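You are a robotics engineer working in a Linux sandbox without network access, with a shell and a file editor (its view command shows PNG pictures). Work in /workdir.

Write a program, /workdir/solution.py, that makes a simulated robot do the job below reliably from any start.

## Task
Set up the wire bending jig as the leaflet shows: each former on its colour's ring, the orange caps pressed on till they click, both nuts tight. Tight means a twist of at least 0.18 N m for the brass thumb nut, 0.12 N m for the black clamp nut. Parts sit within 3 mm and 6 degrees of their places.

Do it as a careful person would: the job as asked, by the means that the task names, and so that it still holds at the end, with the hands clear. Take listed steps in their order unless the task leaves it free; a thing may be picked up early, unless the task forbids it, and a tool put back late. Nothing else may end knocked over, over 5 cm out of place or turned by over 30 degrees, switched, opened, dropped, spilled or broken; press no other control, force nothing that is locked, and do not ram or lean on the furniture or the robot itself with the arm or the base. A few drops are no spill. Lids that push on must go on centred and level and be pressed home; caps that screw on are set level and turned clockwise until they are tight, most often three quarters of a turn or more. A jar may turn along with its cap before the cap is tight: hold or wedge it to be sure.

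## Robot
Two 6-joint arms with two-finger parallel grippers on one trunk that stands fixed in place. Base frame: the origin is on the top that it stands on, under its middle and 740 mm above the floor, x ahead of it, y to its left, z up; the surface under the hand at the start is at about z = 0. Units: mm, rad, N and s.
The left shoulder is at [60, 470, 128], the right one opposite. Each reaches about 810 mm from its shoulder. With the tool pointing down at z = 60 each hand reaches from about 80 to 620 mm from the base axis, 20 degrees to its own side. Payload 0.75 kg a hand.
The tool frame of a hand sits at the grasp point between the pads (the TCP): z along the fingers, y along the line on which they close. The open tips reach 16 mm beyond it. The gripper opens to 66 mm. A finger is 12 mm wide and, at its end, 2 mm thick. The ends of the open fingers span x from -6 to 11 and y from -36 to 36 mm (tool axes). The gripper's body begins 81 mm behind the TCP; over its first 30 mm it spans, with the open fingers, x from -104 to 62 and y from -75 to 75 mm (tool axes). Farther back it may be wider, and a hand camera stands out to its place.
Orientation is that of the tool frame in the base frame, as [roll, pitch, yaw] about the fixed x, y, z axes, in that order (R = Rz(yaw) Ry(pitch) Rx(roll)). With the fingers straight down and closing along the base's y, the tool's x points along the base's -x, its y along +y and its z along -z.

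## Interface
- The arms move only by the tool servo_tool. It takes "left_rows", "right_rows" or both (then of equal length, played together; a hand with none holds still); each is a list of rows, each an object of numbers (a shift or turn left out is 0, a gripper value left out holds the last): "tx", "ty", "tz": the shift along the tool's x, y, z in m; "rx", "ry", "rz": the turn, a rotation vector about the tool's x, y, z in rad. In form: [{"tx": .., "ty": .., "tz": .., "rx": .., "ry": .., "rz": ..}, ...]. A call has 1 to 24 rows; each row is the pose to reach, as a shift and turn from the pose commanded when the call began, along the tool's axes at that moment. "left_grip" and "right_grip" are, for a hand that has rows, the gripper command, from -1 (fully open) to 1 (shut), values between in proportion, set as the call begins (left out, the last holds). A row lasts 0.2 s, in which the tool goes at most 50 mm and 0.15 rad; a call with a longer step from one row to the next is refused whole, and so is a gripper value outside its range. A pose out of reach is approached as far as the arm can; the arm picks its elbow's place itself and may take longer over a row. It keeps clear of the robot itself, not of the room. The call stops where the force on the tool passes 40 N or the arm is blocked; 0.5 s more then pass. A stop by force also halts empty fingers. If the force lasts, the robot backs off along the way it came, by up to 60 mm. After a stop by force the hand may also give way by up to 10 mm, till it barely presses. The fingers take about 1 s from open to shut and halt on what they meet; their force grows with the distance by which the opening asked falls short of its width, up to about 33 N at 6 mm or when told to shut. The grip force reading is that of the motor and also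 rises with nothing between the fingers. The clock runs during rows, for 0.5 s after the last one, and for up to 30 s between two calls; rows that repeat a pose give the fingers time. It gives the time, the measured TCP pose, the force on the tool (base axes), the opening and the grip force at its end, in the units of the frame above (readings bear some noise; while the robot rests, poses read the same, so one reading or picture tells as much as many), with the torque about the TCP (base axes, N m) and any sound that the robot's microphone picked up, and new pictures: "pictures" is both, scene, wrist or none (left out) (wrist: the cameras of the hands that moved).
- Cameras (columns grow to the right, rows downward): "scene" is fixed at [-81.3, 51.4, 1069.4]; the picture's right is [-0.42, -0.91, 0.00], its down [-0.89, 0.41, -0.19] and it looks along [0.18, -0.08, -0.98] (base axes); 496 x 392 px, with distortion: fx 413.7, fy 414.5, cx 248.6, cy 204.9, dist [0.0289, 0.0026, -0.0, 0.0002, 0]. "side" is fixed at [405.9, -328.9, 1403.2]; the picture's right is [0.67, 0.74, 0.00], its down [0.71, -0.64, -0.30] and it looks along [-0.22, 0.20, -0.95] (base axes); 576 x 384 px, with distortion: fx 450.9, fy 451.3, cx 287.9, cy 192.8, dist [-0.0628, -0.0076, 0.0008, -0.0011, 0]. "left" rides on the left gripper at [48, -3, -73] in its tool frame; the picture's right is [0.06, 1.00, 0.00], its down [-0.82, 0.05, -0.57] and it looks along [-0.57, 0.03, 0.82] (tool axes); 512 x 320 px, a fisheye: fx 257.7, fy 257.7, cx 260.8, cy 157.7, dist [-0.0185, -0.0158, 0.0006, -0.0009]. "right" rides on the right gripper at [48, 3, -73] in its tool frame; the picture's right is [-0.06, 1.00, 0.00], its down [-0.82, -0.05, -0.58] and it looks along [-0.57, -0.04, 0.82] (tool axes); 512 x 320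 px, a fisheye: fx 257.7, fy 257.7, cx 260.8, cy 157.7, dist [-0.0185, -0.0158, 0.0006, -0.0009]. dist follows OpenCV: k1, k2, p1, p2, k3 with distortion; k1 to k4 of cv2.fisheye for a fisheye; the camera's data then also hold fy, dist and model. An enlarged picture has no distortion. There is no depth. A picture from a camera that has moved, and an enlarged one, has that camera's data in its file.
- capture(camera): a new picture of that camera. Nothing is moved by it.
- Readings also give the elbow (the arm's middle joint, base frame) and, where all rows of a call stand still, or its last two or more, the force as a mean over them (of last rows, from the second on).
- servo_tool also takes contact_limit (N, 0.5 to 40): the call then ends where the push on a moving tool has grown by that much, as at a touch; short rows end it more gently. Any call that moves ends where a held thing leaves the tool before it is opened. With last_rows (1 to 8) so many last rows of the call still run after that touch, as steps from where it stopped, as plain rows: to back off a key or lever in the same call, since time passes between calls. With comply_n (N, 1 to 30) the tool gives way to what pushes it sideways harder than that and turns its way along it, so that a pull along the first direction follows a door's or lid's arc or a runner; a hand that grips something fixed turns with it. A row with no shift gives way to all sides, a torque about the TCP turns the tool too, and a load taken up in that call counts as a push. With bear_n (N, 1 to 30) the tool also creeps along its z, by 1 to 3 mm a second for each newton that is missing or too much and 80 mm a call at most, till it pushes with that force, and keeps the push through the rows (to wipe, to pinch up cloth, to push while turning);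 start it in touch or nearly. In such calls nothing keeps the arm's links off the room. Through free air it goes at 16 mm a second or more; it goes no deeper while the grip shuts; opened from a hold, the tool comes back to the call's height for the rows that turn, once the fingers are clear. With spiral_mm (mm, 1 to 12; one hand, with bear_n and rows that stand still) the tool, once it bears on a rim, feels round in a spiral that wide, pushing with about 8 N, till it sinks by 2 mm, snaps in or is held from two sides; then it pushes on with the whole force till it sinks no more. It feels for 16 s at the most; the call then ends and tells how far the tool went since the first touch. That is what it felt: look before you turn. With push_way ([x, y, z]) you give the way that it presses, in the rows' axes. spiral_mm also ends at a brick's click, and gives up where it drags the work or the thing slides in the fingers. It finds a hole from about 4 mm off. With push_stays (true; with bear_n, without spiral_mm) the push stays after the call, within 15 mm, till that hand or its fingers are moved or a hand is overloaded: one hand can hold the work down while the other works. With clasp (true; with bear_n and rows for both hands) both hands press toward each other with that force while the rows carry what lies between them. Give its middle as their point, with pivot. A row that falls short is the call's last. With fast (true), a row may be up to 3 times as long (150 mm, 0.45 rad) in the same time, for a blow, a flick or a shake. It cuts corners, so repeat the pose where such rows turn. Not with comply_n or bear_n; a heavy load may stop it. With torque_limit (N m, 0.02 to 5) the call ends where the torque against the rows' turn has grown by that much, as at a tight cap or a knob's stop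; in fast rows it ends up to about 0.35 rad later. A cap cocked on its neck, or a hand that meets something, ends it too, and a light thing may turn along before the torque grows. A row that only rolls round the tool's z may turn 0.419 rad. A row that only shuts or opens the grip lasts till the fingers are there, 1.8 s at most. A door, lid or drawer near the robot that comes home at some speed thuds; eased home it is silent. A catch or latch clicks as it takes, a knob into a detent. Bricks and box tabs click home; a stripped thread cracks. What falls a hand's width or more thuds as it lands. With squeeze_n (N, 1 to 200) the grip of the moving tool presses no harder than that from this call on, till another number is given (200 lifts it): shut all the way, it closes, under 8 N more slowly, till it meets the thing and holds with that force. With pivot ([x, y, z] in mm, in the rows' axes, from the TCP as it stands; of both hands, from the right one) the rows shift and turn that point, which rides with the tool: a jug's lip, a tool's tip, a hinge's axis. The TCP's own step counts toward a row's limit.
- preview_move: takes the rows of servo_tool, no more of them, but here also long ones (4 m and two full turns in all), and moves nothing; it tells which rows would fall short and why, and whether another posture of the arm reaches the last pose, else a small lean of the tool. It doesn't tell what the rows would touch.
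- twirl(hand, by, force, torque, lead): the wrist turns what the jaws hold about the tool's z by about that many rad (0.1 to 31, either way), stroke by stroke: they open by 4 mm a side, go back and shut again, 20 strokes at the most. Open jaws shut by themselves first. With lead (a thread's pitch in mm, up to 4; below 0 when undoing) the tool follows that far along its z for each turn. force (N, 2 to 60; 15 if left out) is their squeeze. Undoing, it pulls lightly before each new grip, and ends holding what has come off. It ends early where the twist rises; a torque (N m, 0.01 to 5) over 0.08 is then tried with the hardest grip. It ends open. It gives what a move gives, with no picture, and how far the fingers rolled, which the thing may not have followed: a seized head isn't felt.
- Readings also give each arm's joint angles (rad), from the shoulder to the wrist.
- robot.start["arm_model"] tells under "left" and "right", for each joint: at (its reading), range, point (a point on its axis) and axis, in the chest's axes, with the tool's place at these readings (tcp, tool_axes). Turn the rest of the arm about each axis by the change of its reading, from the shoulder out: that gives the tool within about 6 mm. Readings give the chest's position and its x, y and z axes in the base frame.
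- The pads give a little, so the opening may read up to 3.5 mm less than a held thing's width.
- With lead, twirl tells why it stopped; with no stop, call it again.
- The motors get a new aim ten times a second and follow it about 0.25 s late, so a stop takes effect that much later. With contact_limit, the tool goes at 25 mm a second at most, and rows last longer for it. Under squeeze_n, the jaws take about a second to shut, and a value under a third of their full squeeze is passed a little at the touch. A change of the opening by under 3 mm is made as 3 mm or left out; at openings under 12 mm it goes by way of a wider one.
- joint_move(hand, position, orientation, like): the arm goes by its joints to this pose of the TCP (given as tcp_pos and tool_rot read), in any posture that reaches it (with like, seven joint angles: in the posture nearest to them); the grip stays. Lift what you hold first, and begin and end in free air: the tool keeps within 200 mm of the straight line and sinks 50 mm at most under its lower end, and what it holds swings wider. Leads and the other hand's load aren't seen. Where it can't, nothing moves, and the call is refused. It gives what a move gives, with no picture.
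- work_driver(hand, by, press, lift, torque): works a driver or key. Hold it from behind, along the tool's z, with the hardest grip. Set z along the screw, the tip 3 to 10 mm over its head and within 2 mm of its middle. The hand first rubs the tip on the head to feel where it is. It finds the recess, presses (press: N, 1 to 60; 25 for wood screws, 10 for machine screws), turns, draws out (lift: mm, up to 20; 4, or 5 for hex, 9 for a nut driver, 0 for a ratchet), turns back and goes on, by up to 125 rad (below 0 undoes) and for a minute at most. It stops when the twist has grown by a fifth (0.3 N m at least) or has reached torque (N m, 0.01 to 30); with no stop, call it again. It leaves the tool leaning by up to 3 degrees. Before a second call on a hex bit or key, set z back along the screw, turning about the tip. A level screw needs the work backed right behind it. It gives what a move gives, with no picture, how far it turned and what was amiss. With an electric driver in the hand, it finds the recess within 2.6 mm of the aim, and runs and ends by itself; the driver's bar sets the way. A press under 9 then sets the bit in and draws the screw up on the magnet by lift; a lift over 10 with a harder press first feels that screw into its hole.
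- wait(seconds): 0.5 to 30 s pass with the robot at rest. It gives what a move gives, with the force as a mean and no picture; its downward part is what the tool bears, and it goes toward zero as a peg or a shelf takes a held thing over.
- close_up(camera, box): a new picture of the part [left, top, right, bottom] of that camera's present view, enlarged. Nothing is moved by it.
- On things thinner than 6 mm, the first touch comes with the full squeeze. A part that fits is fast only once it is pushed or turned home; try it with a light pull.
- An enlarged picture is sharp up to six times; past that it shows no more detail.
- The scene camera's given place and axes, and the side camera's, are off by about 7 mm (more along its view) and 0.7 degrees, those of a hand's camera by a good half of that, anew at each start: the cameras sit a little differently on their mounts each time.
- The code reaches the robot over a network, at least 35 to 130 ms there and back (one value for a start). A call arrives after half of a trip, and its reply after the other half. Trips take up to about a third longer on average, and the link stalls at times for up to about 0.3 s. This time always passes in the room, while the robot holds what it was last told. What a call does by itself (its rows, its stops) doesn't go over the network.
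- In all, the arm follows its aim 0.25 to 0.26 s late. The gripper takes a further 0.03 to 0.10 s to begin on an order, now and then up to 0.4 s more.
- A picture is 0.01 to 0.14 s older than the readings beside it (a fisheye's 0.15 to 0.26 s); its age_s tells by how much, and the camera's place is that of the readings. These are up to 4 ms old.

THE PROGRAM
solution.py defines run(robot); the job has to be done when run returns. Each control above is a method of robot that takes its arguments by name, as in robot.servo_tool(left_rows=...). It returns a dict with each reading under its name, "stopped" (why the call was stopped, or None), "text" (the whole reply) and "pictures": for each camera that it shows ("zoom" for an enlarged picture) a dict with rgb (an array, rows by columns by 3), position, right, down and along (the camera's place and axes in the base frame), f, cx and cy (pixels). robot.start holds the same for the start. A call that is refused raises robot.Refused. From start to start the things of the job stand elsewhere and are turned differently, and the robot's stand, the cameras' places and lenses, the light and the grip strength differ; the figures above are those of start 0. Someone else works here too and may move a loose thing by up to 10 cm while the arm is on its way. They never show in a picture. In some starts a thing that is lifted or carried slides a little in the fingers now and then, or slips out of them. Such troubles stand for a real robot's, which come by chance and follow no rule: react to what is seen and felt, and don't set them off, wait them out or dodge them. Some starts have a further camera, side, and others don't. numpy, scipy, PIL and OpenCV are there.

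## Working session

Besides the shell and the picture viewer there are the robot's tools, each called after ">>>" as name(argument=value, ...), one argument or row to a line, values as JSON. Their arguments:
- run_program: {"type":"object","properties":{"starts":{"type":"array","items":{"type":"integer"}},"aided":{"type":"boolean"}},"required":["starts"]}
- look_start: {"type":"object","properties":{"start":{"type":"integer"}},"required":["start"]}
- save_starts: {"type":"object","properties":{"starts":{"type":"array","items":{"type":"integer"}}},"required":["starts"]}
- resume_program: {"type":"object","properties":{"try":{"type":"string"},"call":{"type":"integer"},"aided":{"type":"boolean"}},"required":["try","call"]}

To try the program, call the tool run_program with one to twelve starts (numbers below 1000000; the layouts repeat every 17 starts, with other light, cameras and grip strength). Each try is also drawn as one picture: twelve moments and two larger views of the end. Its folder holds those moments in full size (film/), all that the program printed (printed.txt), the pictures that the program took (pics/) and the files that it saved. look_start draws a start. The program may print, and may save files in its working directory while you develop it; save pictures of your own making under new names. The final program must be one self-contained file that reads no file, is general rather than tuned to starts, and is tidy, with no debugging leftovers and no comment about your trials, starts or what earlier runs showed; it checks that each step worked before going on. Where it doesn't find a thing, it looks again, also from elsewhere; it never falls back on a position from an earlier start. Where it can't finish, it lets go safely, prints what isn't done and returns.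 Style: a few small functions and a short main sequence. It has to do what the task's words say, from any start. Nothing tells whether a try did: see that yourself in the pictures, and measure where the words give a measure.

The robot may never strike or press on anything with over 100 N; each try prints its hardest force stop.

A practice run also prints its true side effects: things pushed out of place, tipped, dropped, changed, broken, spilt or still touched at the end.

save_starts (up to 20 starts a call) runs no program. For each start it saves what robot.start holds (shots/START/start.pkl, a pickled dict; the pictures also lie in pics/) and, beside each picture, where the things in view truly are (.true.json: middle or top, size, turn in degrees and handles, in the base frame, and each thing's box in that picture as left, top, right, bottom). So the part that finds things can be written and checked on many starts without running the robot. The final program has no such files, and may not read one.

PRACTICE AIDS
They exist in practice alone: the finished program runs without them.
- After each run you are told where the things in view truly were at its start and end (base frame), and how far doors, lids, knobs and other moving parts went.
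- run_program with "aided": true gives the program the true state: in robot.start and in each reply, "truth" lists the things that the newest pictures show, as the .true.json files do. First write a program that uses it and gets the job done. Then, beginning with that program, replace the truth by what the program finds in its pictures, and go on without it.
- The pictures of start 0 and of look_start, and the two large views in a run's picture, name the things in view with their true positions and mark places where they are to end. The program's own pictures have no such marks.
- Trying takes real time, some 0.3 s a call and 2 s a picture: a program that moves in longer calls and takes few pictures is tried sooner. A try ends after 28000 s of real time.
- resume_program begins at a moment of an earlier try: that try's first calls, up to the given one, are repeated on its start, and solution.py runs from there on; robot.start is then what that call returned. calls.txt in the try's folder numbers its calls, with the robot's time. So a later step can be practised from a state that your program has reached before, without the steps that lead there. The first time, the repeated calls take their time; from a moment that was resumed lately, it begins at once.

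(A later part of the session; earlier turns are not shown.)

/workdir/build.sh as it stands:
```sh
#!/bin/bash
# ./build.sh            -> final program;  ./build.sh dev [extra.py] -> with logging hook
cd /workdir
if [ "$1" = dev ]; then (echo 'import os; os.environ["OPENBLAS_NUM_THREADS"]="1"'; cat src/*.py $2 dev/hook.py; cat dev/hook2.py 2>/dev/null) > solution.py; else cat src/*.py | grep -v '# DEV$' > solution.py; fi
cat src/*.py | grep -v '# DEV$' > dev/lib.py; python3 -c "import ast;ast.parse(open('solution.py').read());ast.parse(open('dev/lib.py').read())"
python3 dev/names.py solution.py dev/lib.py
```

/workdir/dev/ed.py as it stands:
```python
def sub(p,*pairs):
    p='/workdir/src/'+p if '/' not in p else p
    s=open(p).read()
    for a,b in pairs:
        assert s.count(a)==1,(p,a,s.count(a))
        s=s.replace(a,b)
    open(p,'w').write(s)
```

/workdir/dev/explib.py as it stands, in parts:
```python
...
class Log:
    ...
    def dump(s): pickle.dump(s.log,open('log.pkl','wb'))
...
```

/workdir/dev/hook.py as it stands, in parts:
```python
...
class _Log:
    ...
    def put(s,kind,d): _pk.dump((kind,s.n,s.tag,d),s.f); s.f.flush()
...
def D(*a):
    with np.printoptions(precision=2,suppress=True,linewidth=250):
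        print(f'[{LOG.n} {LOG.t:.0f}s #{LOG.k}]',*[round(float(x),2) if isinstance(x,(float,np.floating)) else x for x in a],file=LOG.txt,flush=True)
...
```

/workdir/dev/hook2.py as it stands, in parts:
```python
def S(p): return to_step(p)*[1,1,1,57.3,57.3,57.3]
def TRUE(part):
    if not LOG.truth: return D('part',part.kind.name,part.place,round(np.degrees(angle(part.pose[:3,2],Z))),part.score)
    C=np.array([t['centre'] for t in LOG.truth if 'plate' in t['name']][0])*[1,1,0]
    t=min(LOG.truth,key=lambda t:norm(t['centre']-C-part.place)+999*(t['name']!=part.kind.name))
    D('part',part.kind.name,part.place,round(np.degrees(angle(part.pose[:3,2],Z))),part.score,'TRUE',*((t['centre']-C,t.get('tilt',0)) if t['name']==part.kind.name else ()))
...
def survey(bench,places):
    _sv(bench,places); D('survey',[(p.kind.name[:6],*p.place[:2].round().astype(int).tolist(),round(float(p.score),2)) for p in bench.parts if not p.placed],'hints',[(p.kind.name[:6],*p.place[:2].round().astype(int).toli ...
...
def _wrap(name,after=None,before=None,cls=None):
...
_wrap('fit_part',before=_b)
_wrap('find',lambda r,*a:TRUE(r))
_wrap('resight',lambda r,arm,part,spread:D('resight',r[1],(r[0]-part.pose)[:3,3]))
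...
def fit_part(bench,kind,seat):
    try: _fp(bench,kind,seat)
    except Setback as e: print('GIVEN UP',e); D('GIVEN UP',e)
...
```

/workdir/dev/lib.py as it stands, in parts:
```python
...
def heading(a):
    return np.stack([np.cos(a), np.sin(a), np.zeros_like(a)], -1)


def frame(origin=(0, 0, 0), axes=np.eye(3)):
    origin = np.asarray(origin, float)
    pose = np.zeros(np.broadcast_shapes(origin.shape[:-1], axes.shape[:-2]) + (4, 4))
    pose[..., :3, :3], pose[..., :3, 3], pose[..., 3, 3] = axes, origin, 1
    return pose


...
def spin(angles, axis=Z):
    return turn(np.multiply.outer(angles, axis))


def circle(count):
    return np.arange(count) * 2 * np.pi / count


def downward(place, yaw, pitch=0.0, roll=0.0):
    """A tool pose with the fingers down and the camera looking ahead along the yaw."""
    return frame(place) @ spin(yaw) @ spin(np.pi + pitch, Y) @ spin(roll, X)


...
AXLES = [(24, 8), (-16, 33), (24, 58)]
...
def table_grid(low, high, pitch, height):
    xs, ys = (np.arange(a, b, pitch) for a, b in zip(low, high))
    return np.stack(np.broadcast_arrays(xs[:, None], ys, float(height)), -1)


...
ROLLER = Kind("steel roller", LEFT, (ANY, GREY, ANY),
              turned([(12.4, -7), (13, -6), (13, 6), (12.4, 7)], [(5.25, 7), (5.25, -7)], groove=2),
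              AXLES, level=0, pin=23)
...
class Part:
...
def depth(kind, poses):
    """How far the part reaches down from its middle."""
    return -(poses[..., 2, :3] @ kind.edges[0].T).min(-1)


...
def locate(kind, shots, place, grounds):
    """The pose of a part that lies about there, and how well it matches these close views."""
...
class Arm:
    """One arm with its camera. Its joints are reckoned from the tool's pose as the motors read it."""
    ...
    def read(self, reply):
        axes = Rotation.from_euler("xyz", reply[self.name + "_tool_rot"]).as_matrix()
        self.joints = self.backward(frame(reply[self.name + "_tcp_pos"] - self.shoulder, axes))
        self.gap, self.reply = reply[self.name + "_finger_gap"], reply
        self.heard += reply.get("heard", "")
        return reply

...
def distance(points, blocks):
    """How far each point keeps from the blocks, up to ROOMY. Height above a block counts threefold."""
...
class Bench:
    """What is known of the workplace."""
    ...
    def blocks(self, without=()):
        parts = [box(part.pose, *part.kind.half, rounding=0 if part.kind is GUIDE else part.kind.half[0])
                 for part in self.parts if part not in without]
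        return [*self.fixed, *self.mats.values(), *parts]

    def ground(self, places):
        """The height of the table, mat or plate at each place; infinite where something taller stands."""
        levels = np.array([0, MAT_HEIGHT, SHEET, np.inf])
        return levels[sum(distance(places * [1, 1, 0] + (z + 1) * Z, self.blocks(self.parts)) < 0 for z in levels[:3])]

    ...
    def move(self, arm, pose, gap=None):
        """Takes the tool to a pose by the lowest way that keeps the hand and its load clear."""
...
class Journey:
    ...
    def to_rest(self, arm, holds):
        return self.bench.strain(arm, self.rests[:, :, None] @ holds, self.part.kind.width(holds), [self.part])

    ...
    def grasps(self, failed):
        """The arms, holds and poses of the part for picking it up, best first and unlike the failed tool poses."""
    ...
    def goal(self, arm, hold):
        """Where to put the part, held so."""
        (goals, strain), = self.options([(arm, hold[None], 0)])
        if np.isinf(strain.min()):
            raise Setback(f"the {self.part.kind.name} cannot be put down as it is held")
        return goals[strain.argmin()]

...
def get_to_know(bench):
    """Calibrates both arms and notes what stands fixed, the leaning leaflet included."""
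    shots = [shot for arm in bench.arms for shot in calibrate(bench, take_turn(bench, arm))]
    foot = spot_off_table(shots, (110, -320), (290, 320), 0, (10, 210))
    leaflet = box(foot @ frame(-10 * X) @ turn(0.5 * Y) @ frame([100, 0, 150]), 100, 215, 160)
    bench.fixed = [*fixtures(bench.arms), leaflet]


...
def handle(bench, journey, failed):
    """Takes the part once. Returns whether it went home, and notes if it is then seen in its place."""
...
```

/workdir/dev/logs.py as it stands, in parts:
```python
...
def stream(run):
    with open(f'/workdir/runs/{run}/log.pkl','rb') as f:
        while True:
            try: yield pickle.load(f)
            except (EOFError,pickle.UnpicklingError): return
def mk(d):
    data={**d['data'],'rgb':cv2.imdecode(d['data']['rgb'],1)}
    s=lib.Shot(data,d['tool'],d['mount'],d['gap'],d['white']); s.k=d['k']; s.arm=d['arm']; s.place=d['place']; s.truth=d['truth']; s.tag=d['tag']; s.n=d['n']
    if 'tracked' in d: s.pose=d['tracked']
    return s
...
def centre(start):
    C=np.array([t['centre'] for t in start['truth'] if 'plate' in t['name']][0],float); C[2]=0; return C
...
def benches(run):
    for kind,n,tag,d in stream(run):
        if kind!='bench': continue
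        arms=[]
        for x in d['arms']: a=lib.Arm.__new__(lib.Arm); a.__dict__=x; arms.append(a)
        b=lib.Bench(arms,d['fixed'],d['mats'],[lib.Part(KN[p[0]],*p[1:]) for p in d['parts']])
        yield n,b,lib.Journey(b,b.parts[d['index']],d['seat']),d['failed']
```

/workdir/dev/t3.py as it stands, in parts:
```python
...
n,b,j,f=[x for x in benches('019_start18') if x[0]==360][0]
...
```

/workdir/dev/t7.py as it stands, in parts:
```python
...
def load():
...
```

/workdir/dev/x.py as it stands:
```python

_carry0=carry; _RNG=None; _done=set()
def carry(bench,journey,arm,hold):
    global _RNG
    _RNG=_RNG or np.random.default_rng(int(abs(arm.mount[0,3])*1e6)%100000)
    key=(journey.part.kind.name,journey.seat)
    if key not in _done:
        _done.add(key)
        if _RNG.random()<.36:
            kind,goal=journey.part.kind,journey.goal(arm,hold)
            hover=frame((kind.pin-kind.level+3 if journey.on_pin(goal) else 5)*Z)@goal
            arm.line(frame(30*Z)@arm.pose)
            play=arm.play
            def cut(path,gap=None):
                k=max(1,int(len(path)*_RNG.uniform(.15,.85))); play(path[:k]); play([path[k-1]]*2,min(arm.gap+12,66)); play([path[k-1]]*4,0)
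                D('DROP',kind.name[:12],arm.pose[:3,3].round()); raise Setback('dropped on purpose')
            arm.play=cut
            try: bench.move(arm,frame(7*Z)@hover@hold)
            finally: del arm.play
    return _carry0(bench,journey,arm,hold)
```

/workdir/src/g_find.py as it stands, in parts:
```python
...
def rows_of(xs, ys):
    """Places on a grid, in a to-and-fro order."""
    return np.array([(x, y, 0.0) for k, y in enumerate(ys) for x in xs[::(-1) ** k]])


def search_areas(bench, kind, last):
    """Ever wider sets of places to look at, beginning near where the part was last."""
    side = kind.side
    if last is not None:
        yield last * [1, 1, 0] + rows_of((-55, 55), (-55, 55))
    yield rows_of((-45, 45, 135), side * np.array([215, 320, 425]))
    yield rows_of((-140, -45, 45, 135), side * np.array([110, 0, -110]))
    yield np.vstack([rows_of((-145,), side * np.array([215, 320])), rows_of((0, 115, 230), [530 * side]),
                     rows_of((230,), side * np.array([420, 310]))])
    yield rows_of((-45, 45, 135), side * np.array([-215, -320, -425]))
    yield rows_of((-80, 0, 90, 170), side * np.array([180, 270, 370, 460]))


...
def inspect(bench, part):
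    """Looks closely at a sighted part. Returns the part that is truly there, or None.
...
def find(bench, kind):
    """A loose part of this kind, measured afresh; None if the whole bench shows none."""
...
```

View /workdir/dev/v.png

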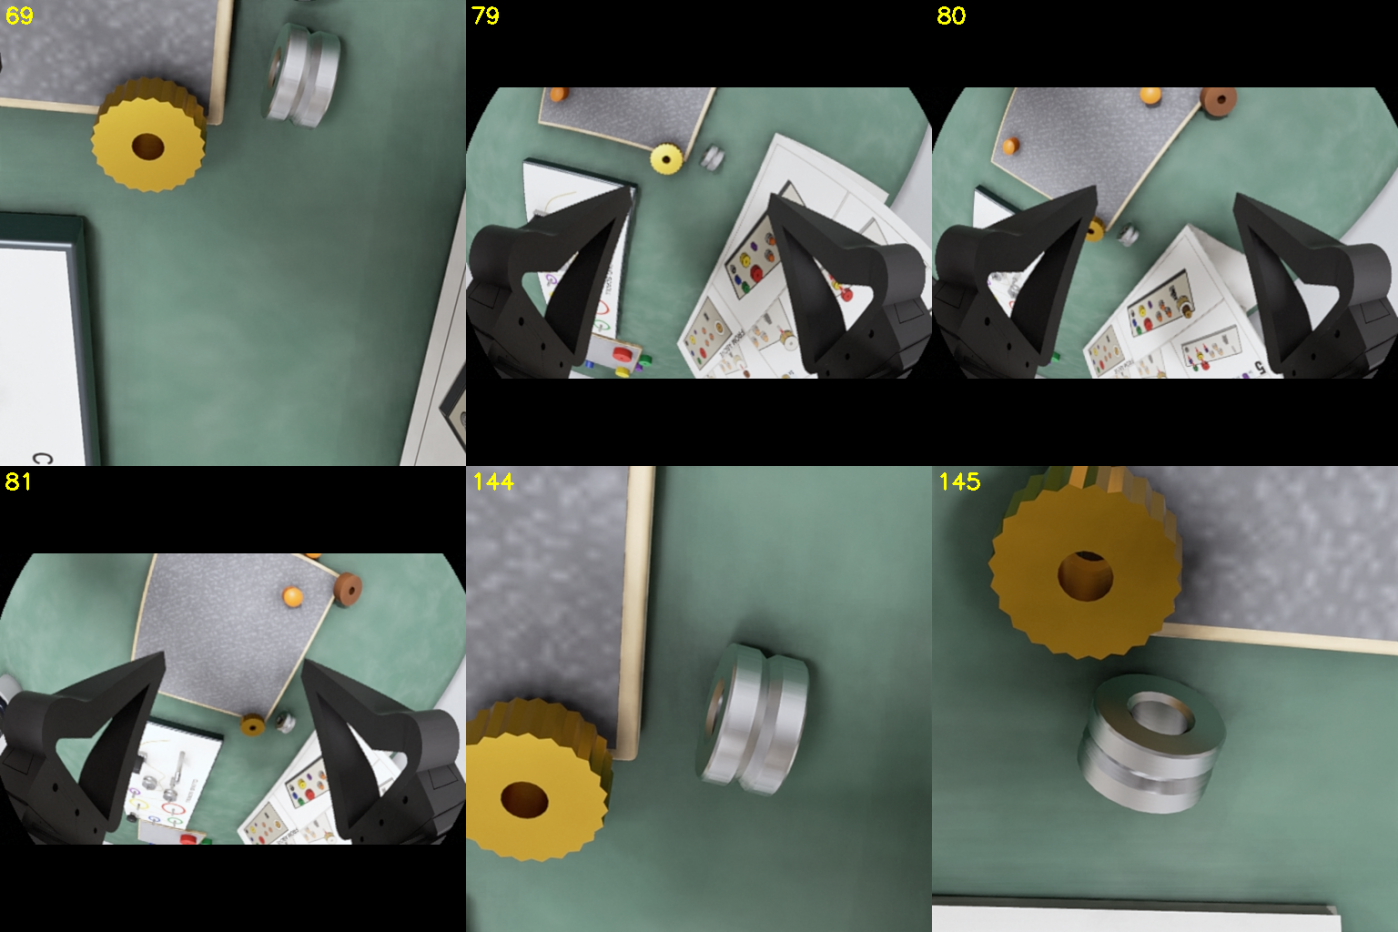

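```bash
cd /workdir/dev && cat bl.py mkb.py; cat > t5.py <<'E'
import glob,os
from logs import *; from lib import *
np.set_printoptions(precision=2,suppress=True,linewidth=200)
out=[]
for run in sorted(os.listdir('../runs')):
    if int(run[:3])<14 or not os.path.exists(f'../runs/{run}/log.pkl'): continue
    sh={};C=None
    for kind,n,tag,d in stream(run):
        if kind=='start':
            if not d.get('truth'): break
            C=centre(d)
        if kind=='shot': d['tag']=tag;d['n']=n; sh[d['k']]=d
        if kind=='located' and d[2]=='steel roller':
            k,ns,nm,place,grounds,(pose,score)=d
            T=[t for t in sh[k]['truth'] if t['name']==nm]
            t=min(T,key=lambda t:norm((t['centre']-C-place)[:2]),default=None)
            dist=norm((t['centre']-C-place)[:2]) if t else 999
            out.append((run,k,place,grounds,pose,score,dist,t and t['centre']-C,t and t.get('tilt',0),[sh[j] for j in range(k-ns+1,k+1)]))
pickle.dump(out,open('rollers.pkl','wb'))
print(len(out))
for o in out:
    if o[6]<25 and 40<o[8]<140: print(o[0],o[1],o[2],round(o[5],2),round(o[6]),o[7],o[8],o[4][:3,3])
E
python3 t5.py
```

```text
from bm import *
OFF=float(os.environ.get('OFF',0))
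def one(f):
    st,sv,L,cal=pickle.load(open(f,'rb')); C=centre(st); out=[]; nf=0
    for (k,n,name,place,grounds,_),ds in L:
        if len(sys.argv)>1 and not any(w in name for w in sys.argv[1].split(',')): continue
        T=[t for t in truth(ds[-1],C,num(f)) if t[0]==name and norm((t[1]-place)[:2])<22]
        if name==CLAMP_NUT.name and norm(place[:2]-STUD)<20: continue
        if not T:
            nf+=1
            if OFF or nf>4: continue
        pose,sc=locate(KN[name],[mk(d) for d in ds],T[0][1]+OFF*heading(np.float64(k*2.4)) if OFF else place,grounds)
        tl=np.degrees(angle(pose[:3,2],Z))
        if T: out.append((num(f),name,sc,norm(pose[:3,3]-T[0][1]),abs(tl-T[0][2]),k,os.path.basename(f)[:3]))
        else: out.append((num(f),'false '+name,sc,0,0,k))
    return out
if __name__=='__main__':
    from multiprocessing import Pool
    best={}
    for f in FILES:
        if os.path.getsize(f)>os.path.getsize(best.get(num(f),'/dev/null')): best[num(f)]=f
    R=sum(Pool(2).map(one,list(best.values()),1),[])
    for nm in sorted({r[1] for r in R}):
        r=[x for x in R if x[1]==nm]; sc=np.array([x[2] for x in r])
        if nm.startswith('false'): print(nm,len(r),[(x[0],x[5],round(float(x[2]),2)) for x in sorted(r,key=lambda x:-x[2])[:4]])
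        else: print(nm,len(r),'med',np.median(sc).round(2),'low',[(x[0],x[5],round(float(x[2]),2)) for x in sorted(r,key=lambda x:x[2])[:4]],'bad',[(x[0],x[5],int(x[3]),int(x[4]),round(float(x[2]),2)) for x in r if x[3]>4 or x[4]>6])
"""benchmark set: first survey of each side from every full run"""
import glob,os
from logs import *; from lib import *
os.makedirs('bm',exist_ok=True)
for r in sorted(glob.glob('../runs/0*_start*')):
    run=os.path.basename(r)
    if int(run[:3])<12 or os.path.exists(f'bm/{run}.pkl') or not os.path.exists(r+'/log.pkl'): continue
    st=None; rw={}; loc=[]; arms=None
    for kind,n,tag,d in stream(run):
        if kind=='start': st=d
        if kind=='shot':
            d['tag']=tag; d['n']=n; rw[d['k']]=d
            if len(rw)>330: break
        if kind=='tracked' and d[0] in rw: rw[d[0]]['tracked']=d[1]
        if kind=='located': loc.append(d)
    if not st.get('truth'): continue
    sv={}
    for k,d in rw.items():
        ks=range(k,k+9)
        if d['arm'] not in sv and all(j in rw and rw[j]['place'] is None and 'tracked' not in rw[j] and rw[j]['arm']==d['arm'] for j in ks) and abs(rw[k+8]['tool'][1,3])>330: sv[d['arm']]=[rw[j] for j in ks]
    seen=set(); L=[]
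    for d in loc:
        key=(d[2],tuple(np.round(d[3][:2]/15)))
        if key not in seen: seen.add(key); L.append((d,[rw[j] for j in range(d[0]-d[1]+1,d[0]+1)]))
    pickle.dump((st,sv,L,[d for d in rw.values() if d['k']<23 and 'tracked' in d and d['k'] not in(1,12)]),open(f'bm/{run}.pkl','wb')); print(run,list(sv),len(L),end='; ')
768
022_start44 69 [125.41 239.27  84.49] 0.15 16 [140. 233.  12.] 90 [129.74 238.01  10.04]
022_start44 69 [135.41 239.27  84.49] 0.2 8 [140. 233.  12.] 90 [142.34 233.89  12.82]
022_start44 69 [130.41 247.93  84.49] 0.12 18 [140. 233.  12.] 90 [129.42 251.21  13.12]
022_start44 69 [120.41 247.93  84.49] 0.09 25 [140. 233.  12.] 90 [121.69 249.34  30.98]
022_start44 69 [120.41 230.61  84.49] 0.1 20 [140. 233.  12.] 90 [125.45 234.7   22.88]
022_start44 69 [130.41 230.61  84.49] 0.11 10 [140. 233.  12.] 90 [135.18 232.7   17.82]
022_start44 145 [133.07 230.53  11.87] 0.13 10 [142. 227.  12.] 90 [136.33 230.22  21.9 ]
022_start44 145 [143.07 230.53  11.87] 0.23 4 [142. 227.  12.] 90 [144.39 227.65  11.23]
022_start44 145 [138.07 239.19  11.87] 0.12 13 [142. 227.  12.] 90 [136.86 233.61  20.17]
022_start44 145 [128.07 239.19  11.87] 0.13 19 [142. 227.  12.] 90 [130.19 237.73   9.59]
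022_start44 145 [123.07 230.53  11.87] 0.12 19 [142. 227.  12.] 90 [129.25 231.84  19.43]
022_start44 145 [128.07 221.87  11.87] 0.11 15 [142. 227.  12.] 90 [130.65 229.71  15.21]
022_start44 145 [138.07 221.87  11.87] 0.16 6 [142. 227.  12.] 90 [142.26 223.8   18.3 ]
```

```bash
cd /workdir/dev && cat > t6.py <<'E'
import os; os.environ['OPENBLAS_NUM_THREADS']='1'
from logs import *; from lib import *; import lib
cv2.setNumThreads(1)
np.set_printoptions(precision=2,suppress=True,linewidth=200)
R=pickle.load(open('rollers.pkl','rb'))
seen=set(); S=[]
for o in R:
    side=o[6]<25 and 40<o[8]<140
    if side or (o[0],o[1]) not in seen and int(o[0][:3])>=20: S.append(o)
    seen.add((o[0],o[1]))
del R
f0=lib.fit
def one(i):
    o=S[i]; sh=[mk(d) for d in o[9]]; r=[]
    for L in (0,0.4,0.7,1.0):
        lib.fit=lambda *a,**k:f0(*a,lenience=L)
        p,s=lib.locate(ROLLER,sh,o[2],o[3]); r.append((s,norm(p[:3,3]-o[7]) if o[7] is not None else 999))
    return r
if __name__=='__main__':
    from multiprocessing import Pool
    out=np.array(Pool(2).map(one,range(len(S))))
    d=np.array([o[6] for o in S]); side=np.array([o[6]<25 and 40<o[8]<140 for o in S])
    print(np.c_[d[side],out[side,:,0],out[side,:,1]])
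    for nm,m in (('true',(d<15)&~side),('false',d>30)):
        print(nm,m.sum()); print(np.percentile(out[m,:,0],[0,5,50,95,100],axis=0)); print((out[m,:,1]>4).sum(0))
E
time python3 t6.py
```

```text
[[15.88  0.15  0.15  0.15  0.16 11.58 11.6  11.5  11.55]
 [ 7.77  0.2   0.2   0.13  0.15  2.63  2.75  8.65  7.05]
 [17.75  0.12  0.12  0.14  0.14 21.09 21.25 20.83 20.02]
 [24.64  0.09  0.1   0.11  0.14 31.03 27.22 28.02 26.47]
 [19.74  0.1   0.1   0.12  0.15 18.25 17.45 17.34 22.03]
 [ 9.89  0.11  0.11  0.14  0.16  7.56  9.08 11.51 11.77]
 [ 9.6   0.13  0.13  0.26  0.2  11.85 11.8   0.84 12.27]
 [ 3.69  0.23  0.22  0.24  0.26  2.59  2.46  2.48  2.42]
 [12.81  0.12  0.13  0.14  0.35 11.69 11.69 11.63  0.53]
 [18.51  0.13  0.15  0.13  0.17 16.14 16.93 15.06 15.86]
 [19.26  0.12  0.12  0.14  0.19 15.53 15.86 11.89 13.73]
 [14.84  0.11  0.12  0.15  0.16 12.1  11.81 11.53 11.64]
 [ 6.46  0.16  0.17  0.18  0.21  7.07  7.51  6.74  3.56]]
true 75
[[0.17 0.18 0.18 0.31]
 [0.39 0.4  0.42 0.43]
 [0.46 0.47 0.49 0.49]
 [0.54 0.54 0.56 0.57]
 [0.61 0.6  0.59 0.62]]
[1 2 1 0]
false 38
[[0.05 0.04 0.07 0.09]
 [0.08 0.09 0.1  0.11]
 [0.12 0.13 0.14 0.15]
 [0.18 0.18 0.18 0.18]
 [0.21 0.19 0.24 0.2 ]]
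[38 38 38 38]
real	0m47.932s
user	1m33.877s
sys	0m0.285s
```

```bash
cd /workdir/dev && python3 - <<'E'
from ed import sub
sub('g_find.py',('''    yield np.vstack([rows_of((-145,), side * np.array([215, 320])), rows_of((0, 115, 230), [530 * side]),
                     rows_of((230,), side * np.array([420, 310]))])
''','''    yield rows_of((220, 305), side * np.array([310, 420, 530]))
    yield np.vstack([rows_of((115, 0), [530 * side]), rows_of((-145,), side * np.array([320, 215]))])
'''))
s=open('hook2.py').read().replace("_wrap('find',lambda r,*a:TRUE(r))","_wrap('find',lambda r,*a:r and TRUE(r))")
open('hook2.py','w').write(s)
E
cp x.py xdrop.py
cat > xside.py <<'E'

class Side(Journey):
    @cached_property
    def rests(self):
        bench, part = self.bench, self.part
        grid = table_grid((-110, 60), (170, 440), 10, 0).reshape(-1, 3)
        heights = bench.ground(grid[:, None] + 22 * heading(circle(8)))
        level = (heights == heights[:, :1]).all(1) & (heights[:, 0] == self.want)
        grid = grid[level] + heights[level, :1] * Z
        grid = grid[(distance(grid + 10 * Z, bench.blocks([part]))>29)&(norm((grid-bench.arms[0].foot)[:,:2],axis=1)>230)]
        spots = grid[_RNG.integers(len(grid),size=4)]
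        turns = spin(circle(12)) @ spin(np.pi / 2, Y)
        rests = np.concatenate([frame(spot + depth(part.kind, turns)[:, None] * Z) @ turns for spot in spots])
        return rests[:, None] @ spin(circle(2))
    def options(self, starts):
        return [(np.vstack([*self.rests]), np.vstack([*self.to_rest(arm, holds)])) for arm, holds, _ in starts]
def run(robot):
    global _RNG
    bench = Bench([Arm(robot, "left"), Arm(robot, "right")])
    _RNG=np.random.default_rng(int(abs(bench.arms[0].mount[0,3])*1e6)%100000)
    get_to_know(bench); laid=[]
    for want in (10,0,10):
        for _ in range(2):
            try:
                part=find(bench,ROLLER); j=Side(bench,part,AXLES[0]); j.want=want
                handle(bench,j,[]); part.placed=True; laid.append(part); break
            except (Setback,ValueError) as e: D('SETBACK',e)
    LOG.tag='data'
    for p in laid:
        for _ in range(2): inspect(bench,Part(ROLLER,frame(_RNG.normal(0,5,3)*[1,1,0])@p.pose)); bench.move(bench.arms[0],downward([0,300,150],_RNG.uniform(-2,2)))
    for pl in list(search_areas(bench,ROLLER,None))[::5]:
        bench.parts=[p for p in bench.parts if p.kind is not ROLLER]
        LOG.put('sv',(LOG.k,pl,bench.fixed,bench.mats)); survey(bench,pl)
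    for seat in AXLES: fit_part(bench,ROLLER,seat)
E
cd ..; ./build.sh dev dev/xside.py; cat dev/t3.py | head -20
```

```text
UNDEFINED solution.py rests _RNG
UNDEFINED solution.py run _RNG
import sys; sys.path.insert(0,'/workdir/dev')
from logs import *
import lib; from lib import *
def play(s,path,gap=None,**k): s.joints=s.aim=np.array(path[-1]); print(' play',len(path),s.pose[:3,3].round(),gap)
Arm.play=play; lib.D=print
exec(open('dev/x.py').read().replace('<.36','<1'),lib.__dict__)
n,b,j,f=[x for x in benches('019_start18') if x[0]==360][0]
arm,hold,pose=j.grasps([])[0]; j.part.pose=pose; arm.joints=arm.joints_for(pose@hold); arm.gap=0
try: lib.deliver(b,j,arm,hold)
except Setback as e: print(e)
```

```bash
cd /workdir && cat > dev/t7.py <<'E'
import sys; sys.path.insert(0,'/workdir/dev')
from logs import *
import lib; from lib import *
exec(open('dev/xside.py').read(),lib.__dict__); lib._RNG=np.random.default_rng(1)
for n,b,j,f in [x for x in benches('022_start44') if x[2].part.kind is ROLLER]:
  for w in (0,10):
    s=lib.Side(b,j.part,j.seat); s.want=w
    g=s.grasps([]); 
    if g: arm,hold,pose=g[0]; print(len(g),arm.name,s.goal(arm,hold)[:3,2:].round(1).T.tolist())
    else: print('none')
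E
python3 dev/t7.py
```

```text
150 left [[-0.5, -0.9, 0.0], [-90.0, 390.0, 13.0]]
150 left [[-0.5, -0.9, 0.0], [-30.0, 350.0, 23.0]]
58 left [[-0.5, -0.9, 0.0], [-100.0, 370.0, 13.0]]
94 left [[-0.9, -0.5, 0.0], [10.0, 310.0, 23.0]]
30 left [[0.9, 0.5, 0.0], [-110.0, 210.0, 13.0]]
59 left [[0.5, 0.9, 0.0], [70.0, 300.0, 23.0]]
```

>>> run_program(
  starts=[1,4,7,10,13,16],
  aided=true,
)

```text
start 1: the program ran to its end; ended at 923 s after 512 calls; force stops 0; side effects: none; picture: runs/023_start1/film.png
truly, at the start (base frame, mm): wire jig plate middle [230.0, -55.0, 35.0], turned -90.0 degrees; gold wire spool middle [318.0, 313.0, 25.0], turned -90.0 degrees; brown brake disc middle [320.0, 247.0, 15.0], turned -90.0 degrees; steel roller middle [263.0, 376.0, 7.0], turned 81.0 degrees; steel roller middle [170.0, 321.0, 12.0], turned 4.0 degrees; steel roller middle [262.0, 195.0, 17.0], turned -90.0 degrees; red former middle [360.0, -303.0, 17.0], turned -91.0 degrees; yellow former middle [315.0, -366.0, 20.0], turned -87.0 degrees; green former middle [336.0, -468.0, 16.0], turned -144.0 degrees; blue former middle [247.0, -297.0, 20.0], turned -87.0 degrees; purple former middle [379.0, -429.0, 10.0], turned -176.0 degrees; slotted wire guide middle [237.0, -485.0, 16.0], turned -16.0 degrees; brass thumb nut middle [320.0, 187.0, 18.0], turned -90.0 degrees; orange axle cap middle [331.0, 372.0, 8.0], turned 53.0 degrees; orange axle cap middle [376.0, 202.0, 9.0], turned -85.0 degrees; orange axle cap middle [219.0, 333.0, 18.0], turned -51.0 degrees
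truly, at the end (base frame, mm): wire jig plate middle [230.0, -55.0, 35.0], turned -90.0 degrees; gold wire spool middle [318.0, 313.0, 25.0], turned -90.0 degrees; brown brake disc middle [320.0, 247.0, 15.0], turned -90.0 degrees; steel roller middle [133.0, 142.0, 12.0], turned -60.0 degrees; steel roller middle [214.0, -21.0, 23.0], turned -46.0 degrees; steel roller middle [254.0, -47.0, 23.0], turned -29.0 degrees; red former middle [360.0, -303.0, 17.0], turned -91.0 degrees; yellow former middle [315.0, -366.0, 20.0], turned -87.0 degrees; green former middle [336.0, -468.0, 16.0], turned -144.0 degrees; blue former middle [247.0, -297.0, 20.0], turned -87.0 degrees; purple former middle [379.0, -429.0, 10.0], turned -176.0 degrees; slotted wire guide middle [237.0, -485.0, 16.0], turned -16.0 degrees; brass thumb nut middle [320.0, 187.0, 18.0], turned -90.0 degrees; orange axle cap middle [331.0, 372.0, 8.0], turned 53.0 degrees; orange axle cap middle [376.0, 202.0, 9.0], turned -85.0 degrees; orange axle cap middle [219.0, 333.0, 18.0], turned -50.0 degrees
No steel roller was found.
GIVEN UP the steel roller could not be fitted
real 653 cpu 106 pics 205

start 4: the program ran to its end; ended at 942 s after 536 calls; force stops 0; side effects: none; picture: runs/023_start4/film.png
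truly, at the start (base frame, mm): wire jig plate middle [280.0, -5.0, 35.0], turned -90.0 degrees; gold wire spool middle [398.0, 422.0, 21.0], turned 74.0 degrees; brown brake disc middle [370.0, 297.0, 15.0], turned -90.0 degrees; steel roller middle [214.0, 411.0, 7.0], turned -97.0 degrees; steel roller middle [313.0, 381.0, 17.0], turned 91.0 degrees; steel roller middle [312.0, 245.0, 17.0], turned -90.0 degrees; red former middle [428.0, -284.0, 16.0], turned -5.0 degrees; yellow former middle [372.0, -323.0, 20.0], turned -90.0 degrees; green former middle [418.0, -392.0, 17.0], turned 127.0 degrees; blue former middle [308.0, -250.0, 20.0], turned -90.0 degrees; purple former middle [367.0, -431.0, 10.0], turned 114.0 degrees; slotted wire guide middle [372.0, -180.0, 7.0], turned 82.0 degrees; brass thumb nut middle [370.0, 237.0, 18.0], turned -90.0 degrees; orange axle cap middle [217.0, 371.0, 8.0], turned -113.0 degrees; orange axle cap middle [260.0, 305.0, 18.0], turned -90.0 degrees; orange axle cap middle [434.0, 304.0, 8.0], turned -67.0 degrees
truly, at the end (base frame, mm): wire jig plate middle [280.0, -5.0, 35.0], turned -90.0 degrees; gold wire spool middle [399.0, 423.0, 21.0], turned 75.0 degrees; brown brake disc middle [370.0, 297.0, 15.0], turned -90.0 degrees; steel roller middle [304.0, 3.0, 23.0], turned 17.0 degrees; steel roller middle [421.0, 55.0, 12.0], turned -60.0 degrees; steel roller middle [264.0, 29.0, 23.0], turned -82.0 degrees; red former middle [428.0, -284.0, 16.0], turned -5.0 degrees; yellow former middle [372.0, -323.0, 20.0], turned -90.0 degrees; green former middle [418.0, -392.0, 17.0], turned 127.0 degrees; blue former middle [308.0, -250.0, 20.0], turned -90.0 degrees; purple former middle [367.0, -431.0,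 10.0], turned 114.0 degrees; slotted wire guide middle [372.0, -180.0, 7.0], turned 82.0 degrees; brass thumb nut middle [370.0, 237.0, 18.0], turned -90.0 degrees; orange axle cap middle [217.0, 371.0, 8.0], turned -113.0 degrees; orange axle cap middle [260.0, 305.0, 18.0], turned -90.0 degrees; orange axle cap middle [434.0, 304.0, 8.0], turned -67.0 degrees
No steel roller was found.
GIVEN UP the steel roller could not be fitted
real 694 cpu 127 pics 220

start 7: the program ran to its end; ended at 2260 s after 1196 calls; force stops 3, the hardest at 42 N; side effects: none; picture: runs/023_start7/film.png
truly, at the start (base frame, mm): wire jig plate middle [230.0, -105.0, 35.0], turned -90.0 degrees; gold wire spool middle [318.0, 263.0, 25.0], turned -90.0 degrees; brown brake disc middle [378.0, 191.0, 5.0], turned 8.0 degrees; steel roller middle [252.0, 303.0, 17.0], turned -142.0 degrees; steel roller middle [375.0, 283.0, 7.0], turned 117.0 degrees; steel roller middle [262.0, 145.0, 17.0], turned -90.0 degrees; red former middle [366.0, -328.0, 18.0], turned 159.0 degrees; yellow former middle [377.0, -420.0, 15.0], turned 129.0 degrees; green former middle [371.0, -480.0, 16.0], turned 75.0 degrees; blue former middle [258.0, -350.0, 20.0], turned -90.0 degrees; purple former middle [317.0, -490.0, 20.0], turned -1.0 degrees; slotted wire guide middle [210.0, -380.0, 26.0], turned 0.0 degrees; brass thumb nut middle [367.0, 130.0, 14.0], turned -25.0 degrees; orange axle cap middle [209.0, 294.0, 18.0], turned -44.0 degrees; orange axle cap middle [166.0, 320.0, 8.0], turned 31.0 degrees; orange axle cap middle [210.0, 145.0, 18.0], turned -90.0 degrees
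truly, at the end (base frame, mm): 
Trying the steel roller again: the fingers did not get round it.
Trying the steel roller again: the left arm was stopped in row 11 (left hand): the force on the tool passed its limit at 42 N (the readings are from after the stop) (hand on the other arm); the commanded pose is now the measured one.
Trying the steel roller again: the left arm was stopped in row 5 (left hand): the arm was blocked (hand on the other arm); the commanded pose is now the measured one.
No steel roller was found.
GIVEN UP the steel roller could not be fitted
No steel roller was found.
GIVEN UP the steel roller could not be fitted
real 1957 cpu 312 pics 500

start 10: the program ran to its end; ended at 815 s after 437 calls; force stops 0; side effects: none; picture: runs/023_start10/film.png
truly, at the start (base frame, mm): wire jig plate middle [330.0, -105.0, 35.0], turned -90.0 degrees; gold wire spool middle [307.0, 330.0, 21.0], turned -120.0 degrees; brown brake disc middle [465.0, 299.0, 12.0], turned 81.0 degrees; steel roller middle [469.0, 163.0, 7.0], turned 125.0 degrees; steel roller middle [356.0, 212.0, 17.0], turned -92.0 degrees; steel roller middle [469.0, 235.0, 7.0], turned -122.0 degrees; red former middle [424.0, -346.0, 20.0], turned -93.0 degrees; yellow former middle [429.0, -483.0, 20.0], turned 114.0 degrees; green former middle [481.0, -372.0, 10.0], turned -122.0 degrees; blue former middle [328.0, -515.0, 15.0], turned -123.0 degrees; purple former middle [471.0, -431.0, 10.0], turned 60.0 degrees; slotted wire guide middle [283.0, -532.0, 16.0], turned 141.0 degrees; brass thumb nut middle [432.0, 111.0, 18.0], turned -141.0 degrees; orange axle cap middle [416.0, 320.0, 8.0], turned -22.0 degrees; orange axle cap middle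 [414.0, 268.0, 18.0], turned 56.0 degrees; orange axle cap middle [302.0, 154.0, 18.0], turned -92.0 degrees
truly, at the end (base frame, mm): wire jig plate middle [330.0, -105.0, 35.0], turned -90.0 degrees; gold wire spool middle [305.0, 330.0, 21.0], turned -123.0 degrees; brown brake disc middle [463.0, 300.0, 11.0], turned 81.0 degrees; steel roller middle [354.0, -97.0, 23.0], turned 63.0 degrees; steel roller middle [314.0, -71.0, 23.0], turned -145.0 degrees; steel roller middle [354.0, -47.0, 23.0], turned 178.0 degrees; red former middle [424.0, -346.0, 20.0], turned -93.0 degrees; yellow former middle [429.0, -483.0, 20.0], turned 114.0 degrees; green former middle [481.0, -372.0, 10.0], turned -122.0 degrees; blue former middle [328.0, -515.0, 15.0], turned -123.0 degrees; purple former middle [471.0, -431.0, 10.0], turned 60.0 degrees; slotted wire guide middle [283.0, -532.0, 16.0], turned 141.0 degrees; brass thumb nut middle [430.0, 112.0, 18.0], turned -140.0 degrees; orange axle cap middle [416.0, 320.0, 8.0], turned -22.0 degrees; orange axle cap middle [409.0, 268.0, 18.0], turned 57.0 degrees; orange axle cap middle [300.0, 153.0, 18.0], turned -91.0 degrees
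Trying the steel roller again: it has swung round in the fingers.
real 528 cpu 60 pics 142

start 13: the program ran to its end; ended at 1257 s after 635 calls; force stops 0; side effects: none; picture: runs/023_start13/film.png
truly, at the start (base frame, mm): wire jig plate middle [280.0, -105.0, 35.0], turned -90.0 degrees; gold wire spool middle [426.0, 309.0, 21.0], turned 158.0 degrees; brown brake disc middle [418.0, 195.0, 12.0], turned 163.0 degrees; steel roller middle [333.0, 289.0, 17.0], turned -24.0 degrees; steel roller middle [390.0, 248.0, 17.0], turned -166.0 degrees; steel roller middle [312.0, 145.0, 17.0], turned -90.0 degrees; red former middle [430.0, -298.0, 10.0], turned 138.0 degrees; yellow former middle [366.0, -460.0, 20.0], turned -178.0 degrees; green former middle [421.0, -486.0, 16.0], turned -75.0 degrees; blue former middle [423.0, -426.0, 15.0], turned -100.0 degrees; purple former middle [359.0, -410.0, 20.0], turned 179.0 degrees; slotted wire guide middle [305.0, -533.0, 16.0], turned 122.0 degrees; brass thumb nut middle [269.0, 327.0, 8.0], turned 89.0 degrees; orange axle cap middle [212.0, 300.0, 8.0], turned -108.0 degrees; orange axle cap middle [375.0, 123.0, 18.0], turned -84.0 degrees; orange axle cap middle [435.0, 116.0, 8.0], turned -63.0 degrees
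truly, at the end (base frame, mm): wire jig plate middle [280.0, -105.0, 35.0], turned -90.0 degrees; gold wire spool middle [427.0, 309.0, 21.0], turned 158.0 degrees; brown brake disc middle [418.0, 195.0, 12.0], turned 163.0 degrees; steel roller middle [170.0, 202.0, 12.0], turned -60.0 degrees; steel roller middle [304.0, -96.0, 23.0], turned 27.0 degrees; steel roller middle [264.0, -71.0, 23.0], turned 143.0 degrees; red former middle [430.0, -298.0, 10.0], turned 138.0 degrees; yellow former middle [366.0, -460.0, 20.0], turned -178.0 degrees; green former middle [421.0, -486.0, 16.0], turned -75.0 degrees; blue former middle [423.0, -426.0, 15.0], turned -100.0 degrees; purple former middle [359.0, -410.0, 20.0], turned 179.0 degrees; slotted wire guide middle [305.0, -533.0, 16.0], turned 122.0 degrees; brass thumb nut middle [269.0, 327.0, 8.0], turned 89.0 degrees; orange axle cap middle [212.0, 300.0, 8.0], turned -108.0 degrees; orange axle cap middle [375.0, 123.0, 18.0], turned -84.0 degrees; orange axle cap middle [435.0, 116.0, 8.0], turned -63.0 degrees
Trying the steel roller again: it is no longer where it was.
No steel roller was found.
GIVEN UP the steel roller could not be fitted
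real 890 cpu 164 pics 259

start 16: the program ran to its end; ended at 1033 s after 600 calls; force stops 0; side effects: none; picture: runs/023_start16/film.png
truly, at the start (base frame, mm): wire jig plate middle [330.0, -5.0, 35.0], turned -90.0 degrees; gold wire spool middle [417.0, 411.0, 23.0], turned 100.0 degrees; brown brake disc middle [415.0, 293.0, 15.0], turned -87.0 degrees; steel roller middle [468.0, 231.0, 13.0], turned -87.0 degrees; steel roller middle [357.0, 298.0, 17.0], turned -87.0 degrees; steel roller middle [452.0, 184.0, 7.0], turned 53.0 degrees; red former middle [453.0, -203.0, 17.0], turned 101.0 degrees; yellow former middle [326.0, -427.0, 16.0], turned -140.0 degrees; green former middle [392.0, -423.0, 17.0], turned -91.0 degrees; blue former middle [478.0, -411.0, 10.0], turned -15.0 degrees; purple former middle [268.0, -420.0, 10.0], turned 173.0 degrees; slotted wire guide middle [310.0, -280.0, 26.0], turned 0.0 degrees; brass thumb nut middle [274.0, 376.0, 18.0], turned -23.0 degrees; orange axle cap middle [311.0, 429.0, 8.0], turned -158.0 degrees; orange axle cap middle [481.0, 281.0, 8.0], turned 83.0 degrees; orange axle cap middle [479.0, 342.0, 8.0], turned -95.0 degrees
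truly, at the end (base frame, mm): wire jig plate middle [330.0, -5.0, 35.0], turned -90.0 degrees; gold wire spool middle [417.0, 411.0, 23.0], turned 100.0 degrees; brown brake disc middle [415.0, 293.0, 15.0], turned -87.0 degrees; steel roller middle [314.0, 29.0, 23.0], turned 25.0 degrees; steel roller middle [354.0, 3.0, 23.0], turned 132.0 degrees; steel roller middle [446.0, 85.0, 12.0], turned 180.0 degrees; red former middle [453.0, -203.0, 17.0], turned 101.0 degrees; yellow former middle [326.0, -427.0, 16.0], turned -140.0 degrees; green former middle [392.0, -423.0, 17.0], turned -91.0 degrees; blue former middle [478.0, -411.0, 10.0], turned -15.0 degrees; purple former middle [268.0, -420.0, 10.0], turned 173.0 degrees; slotted wire guide middle [310.0, -280.0, 26.0], turned 0.0 degrees; brass thumb nut middle [274.0, 376.0, 18.0], turned -23.0 degrees; orange axle cap middle [311.0, 429.0, 8.0], turned -158.0 degrees; orange axle cap middle [481.0, 281.0, 8.0], turned 83.0 degrees; orange axle cap middle [479.0, 342.0, 8.0], turned -95.0 degrees
Trying the steel roller again: it is no longer where it was.
No steel roller was found.
GIVEN UP the steel roller could not be fitted
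real 750 cpu 137 pics 246
```

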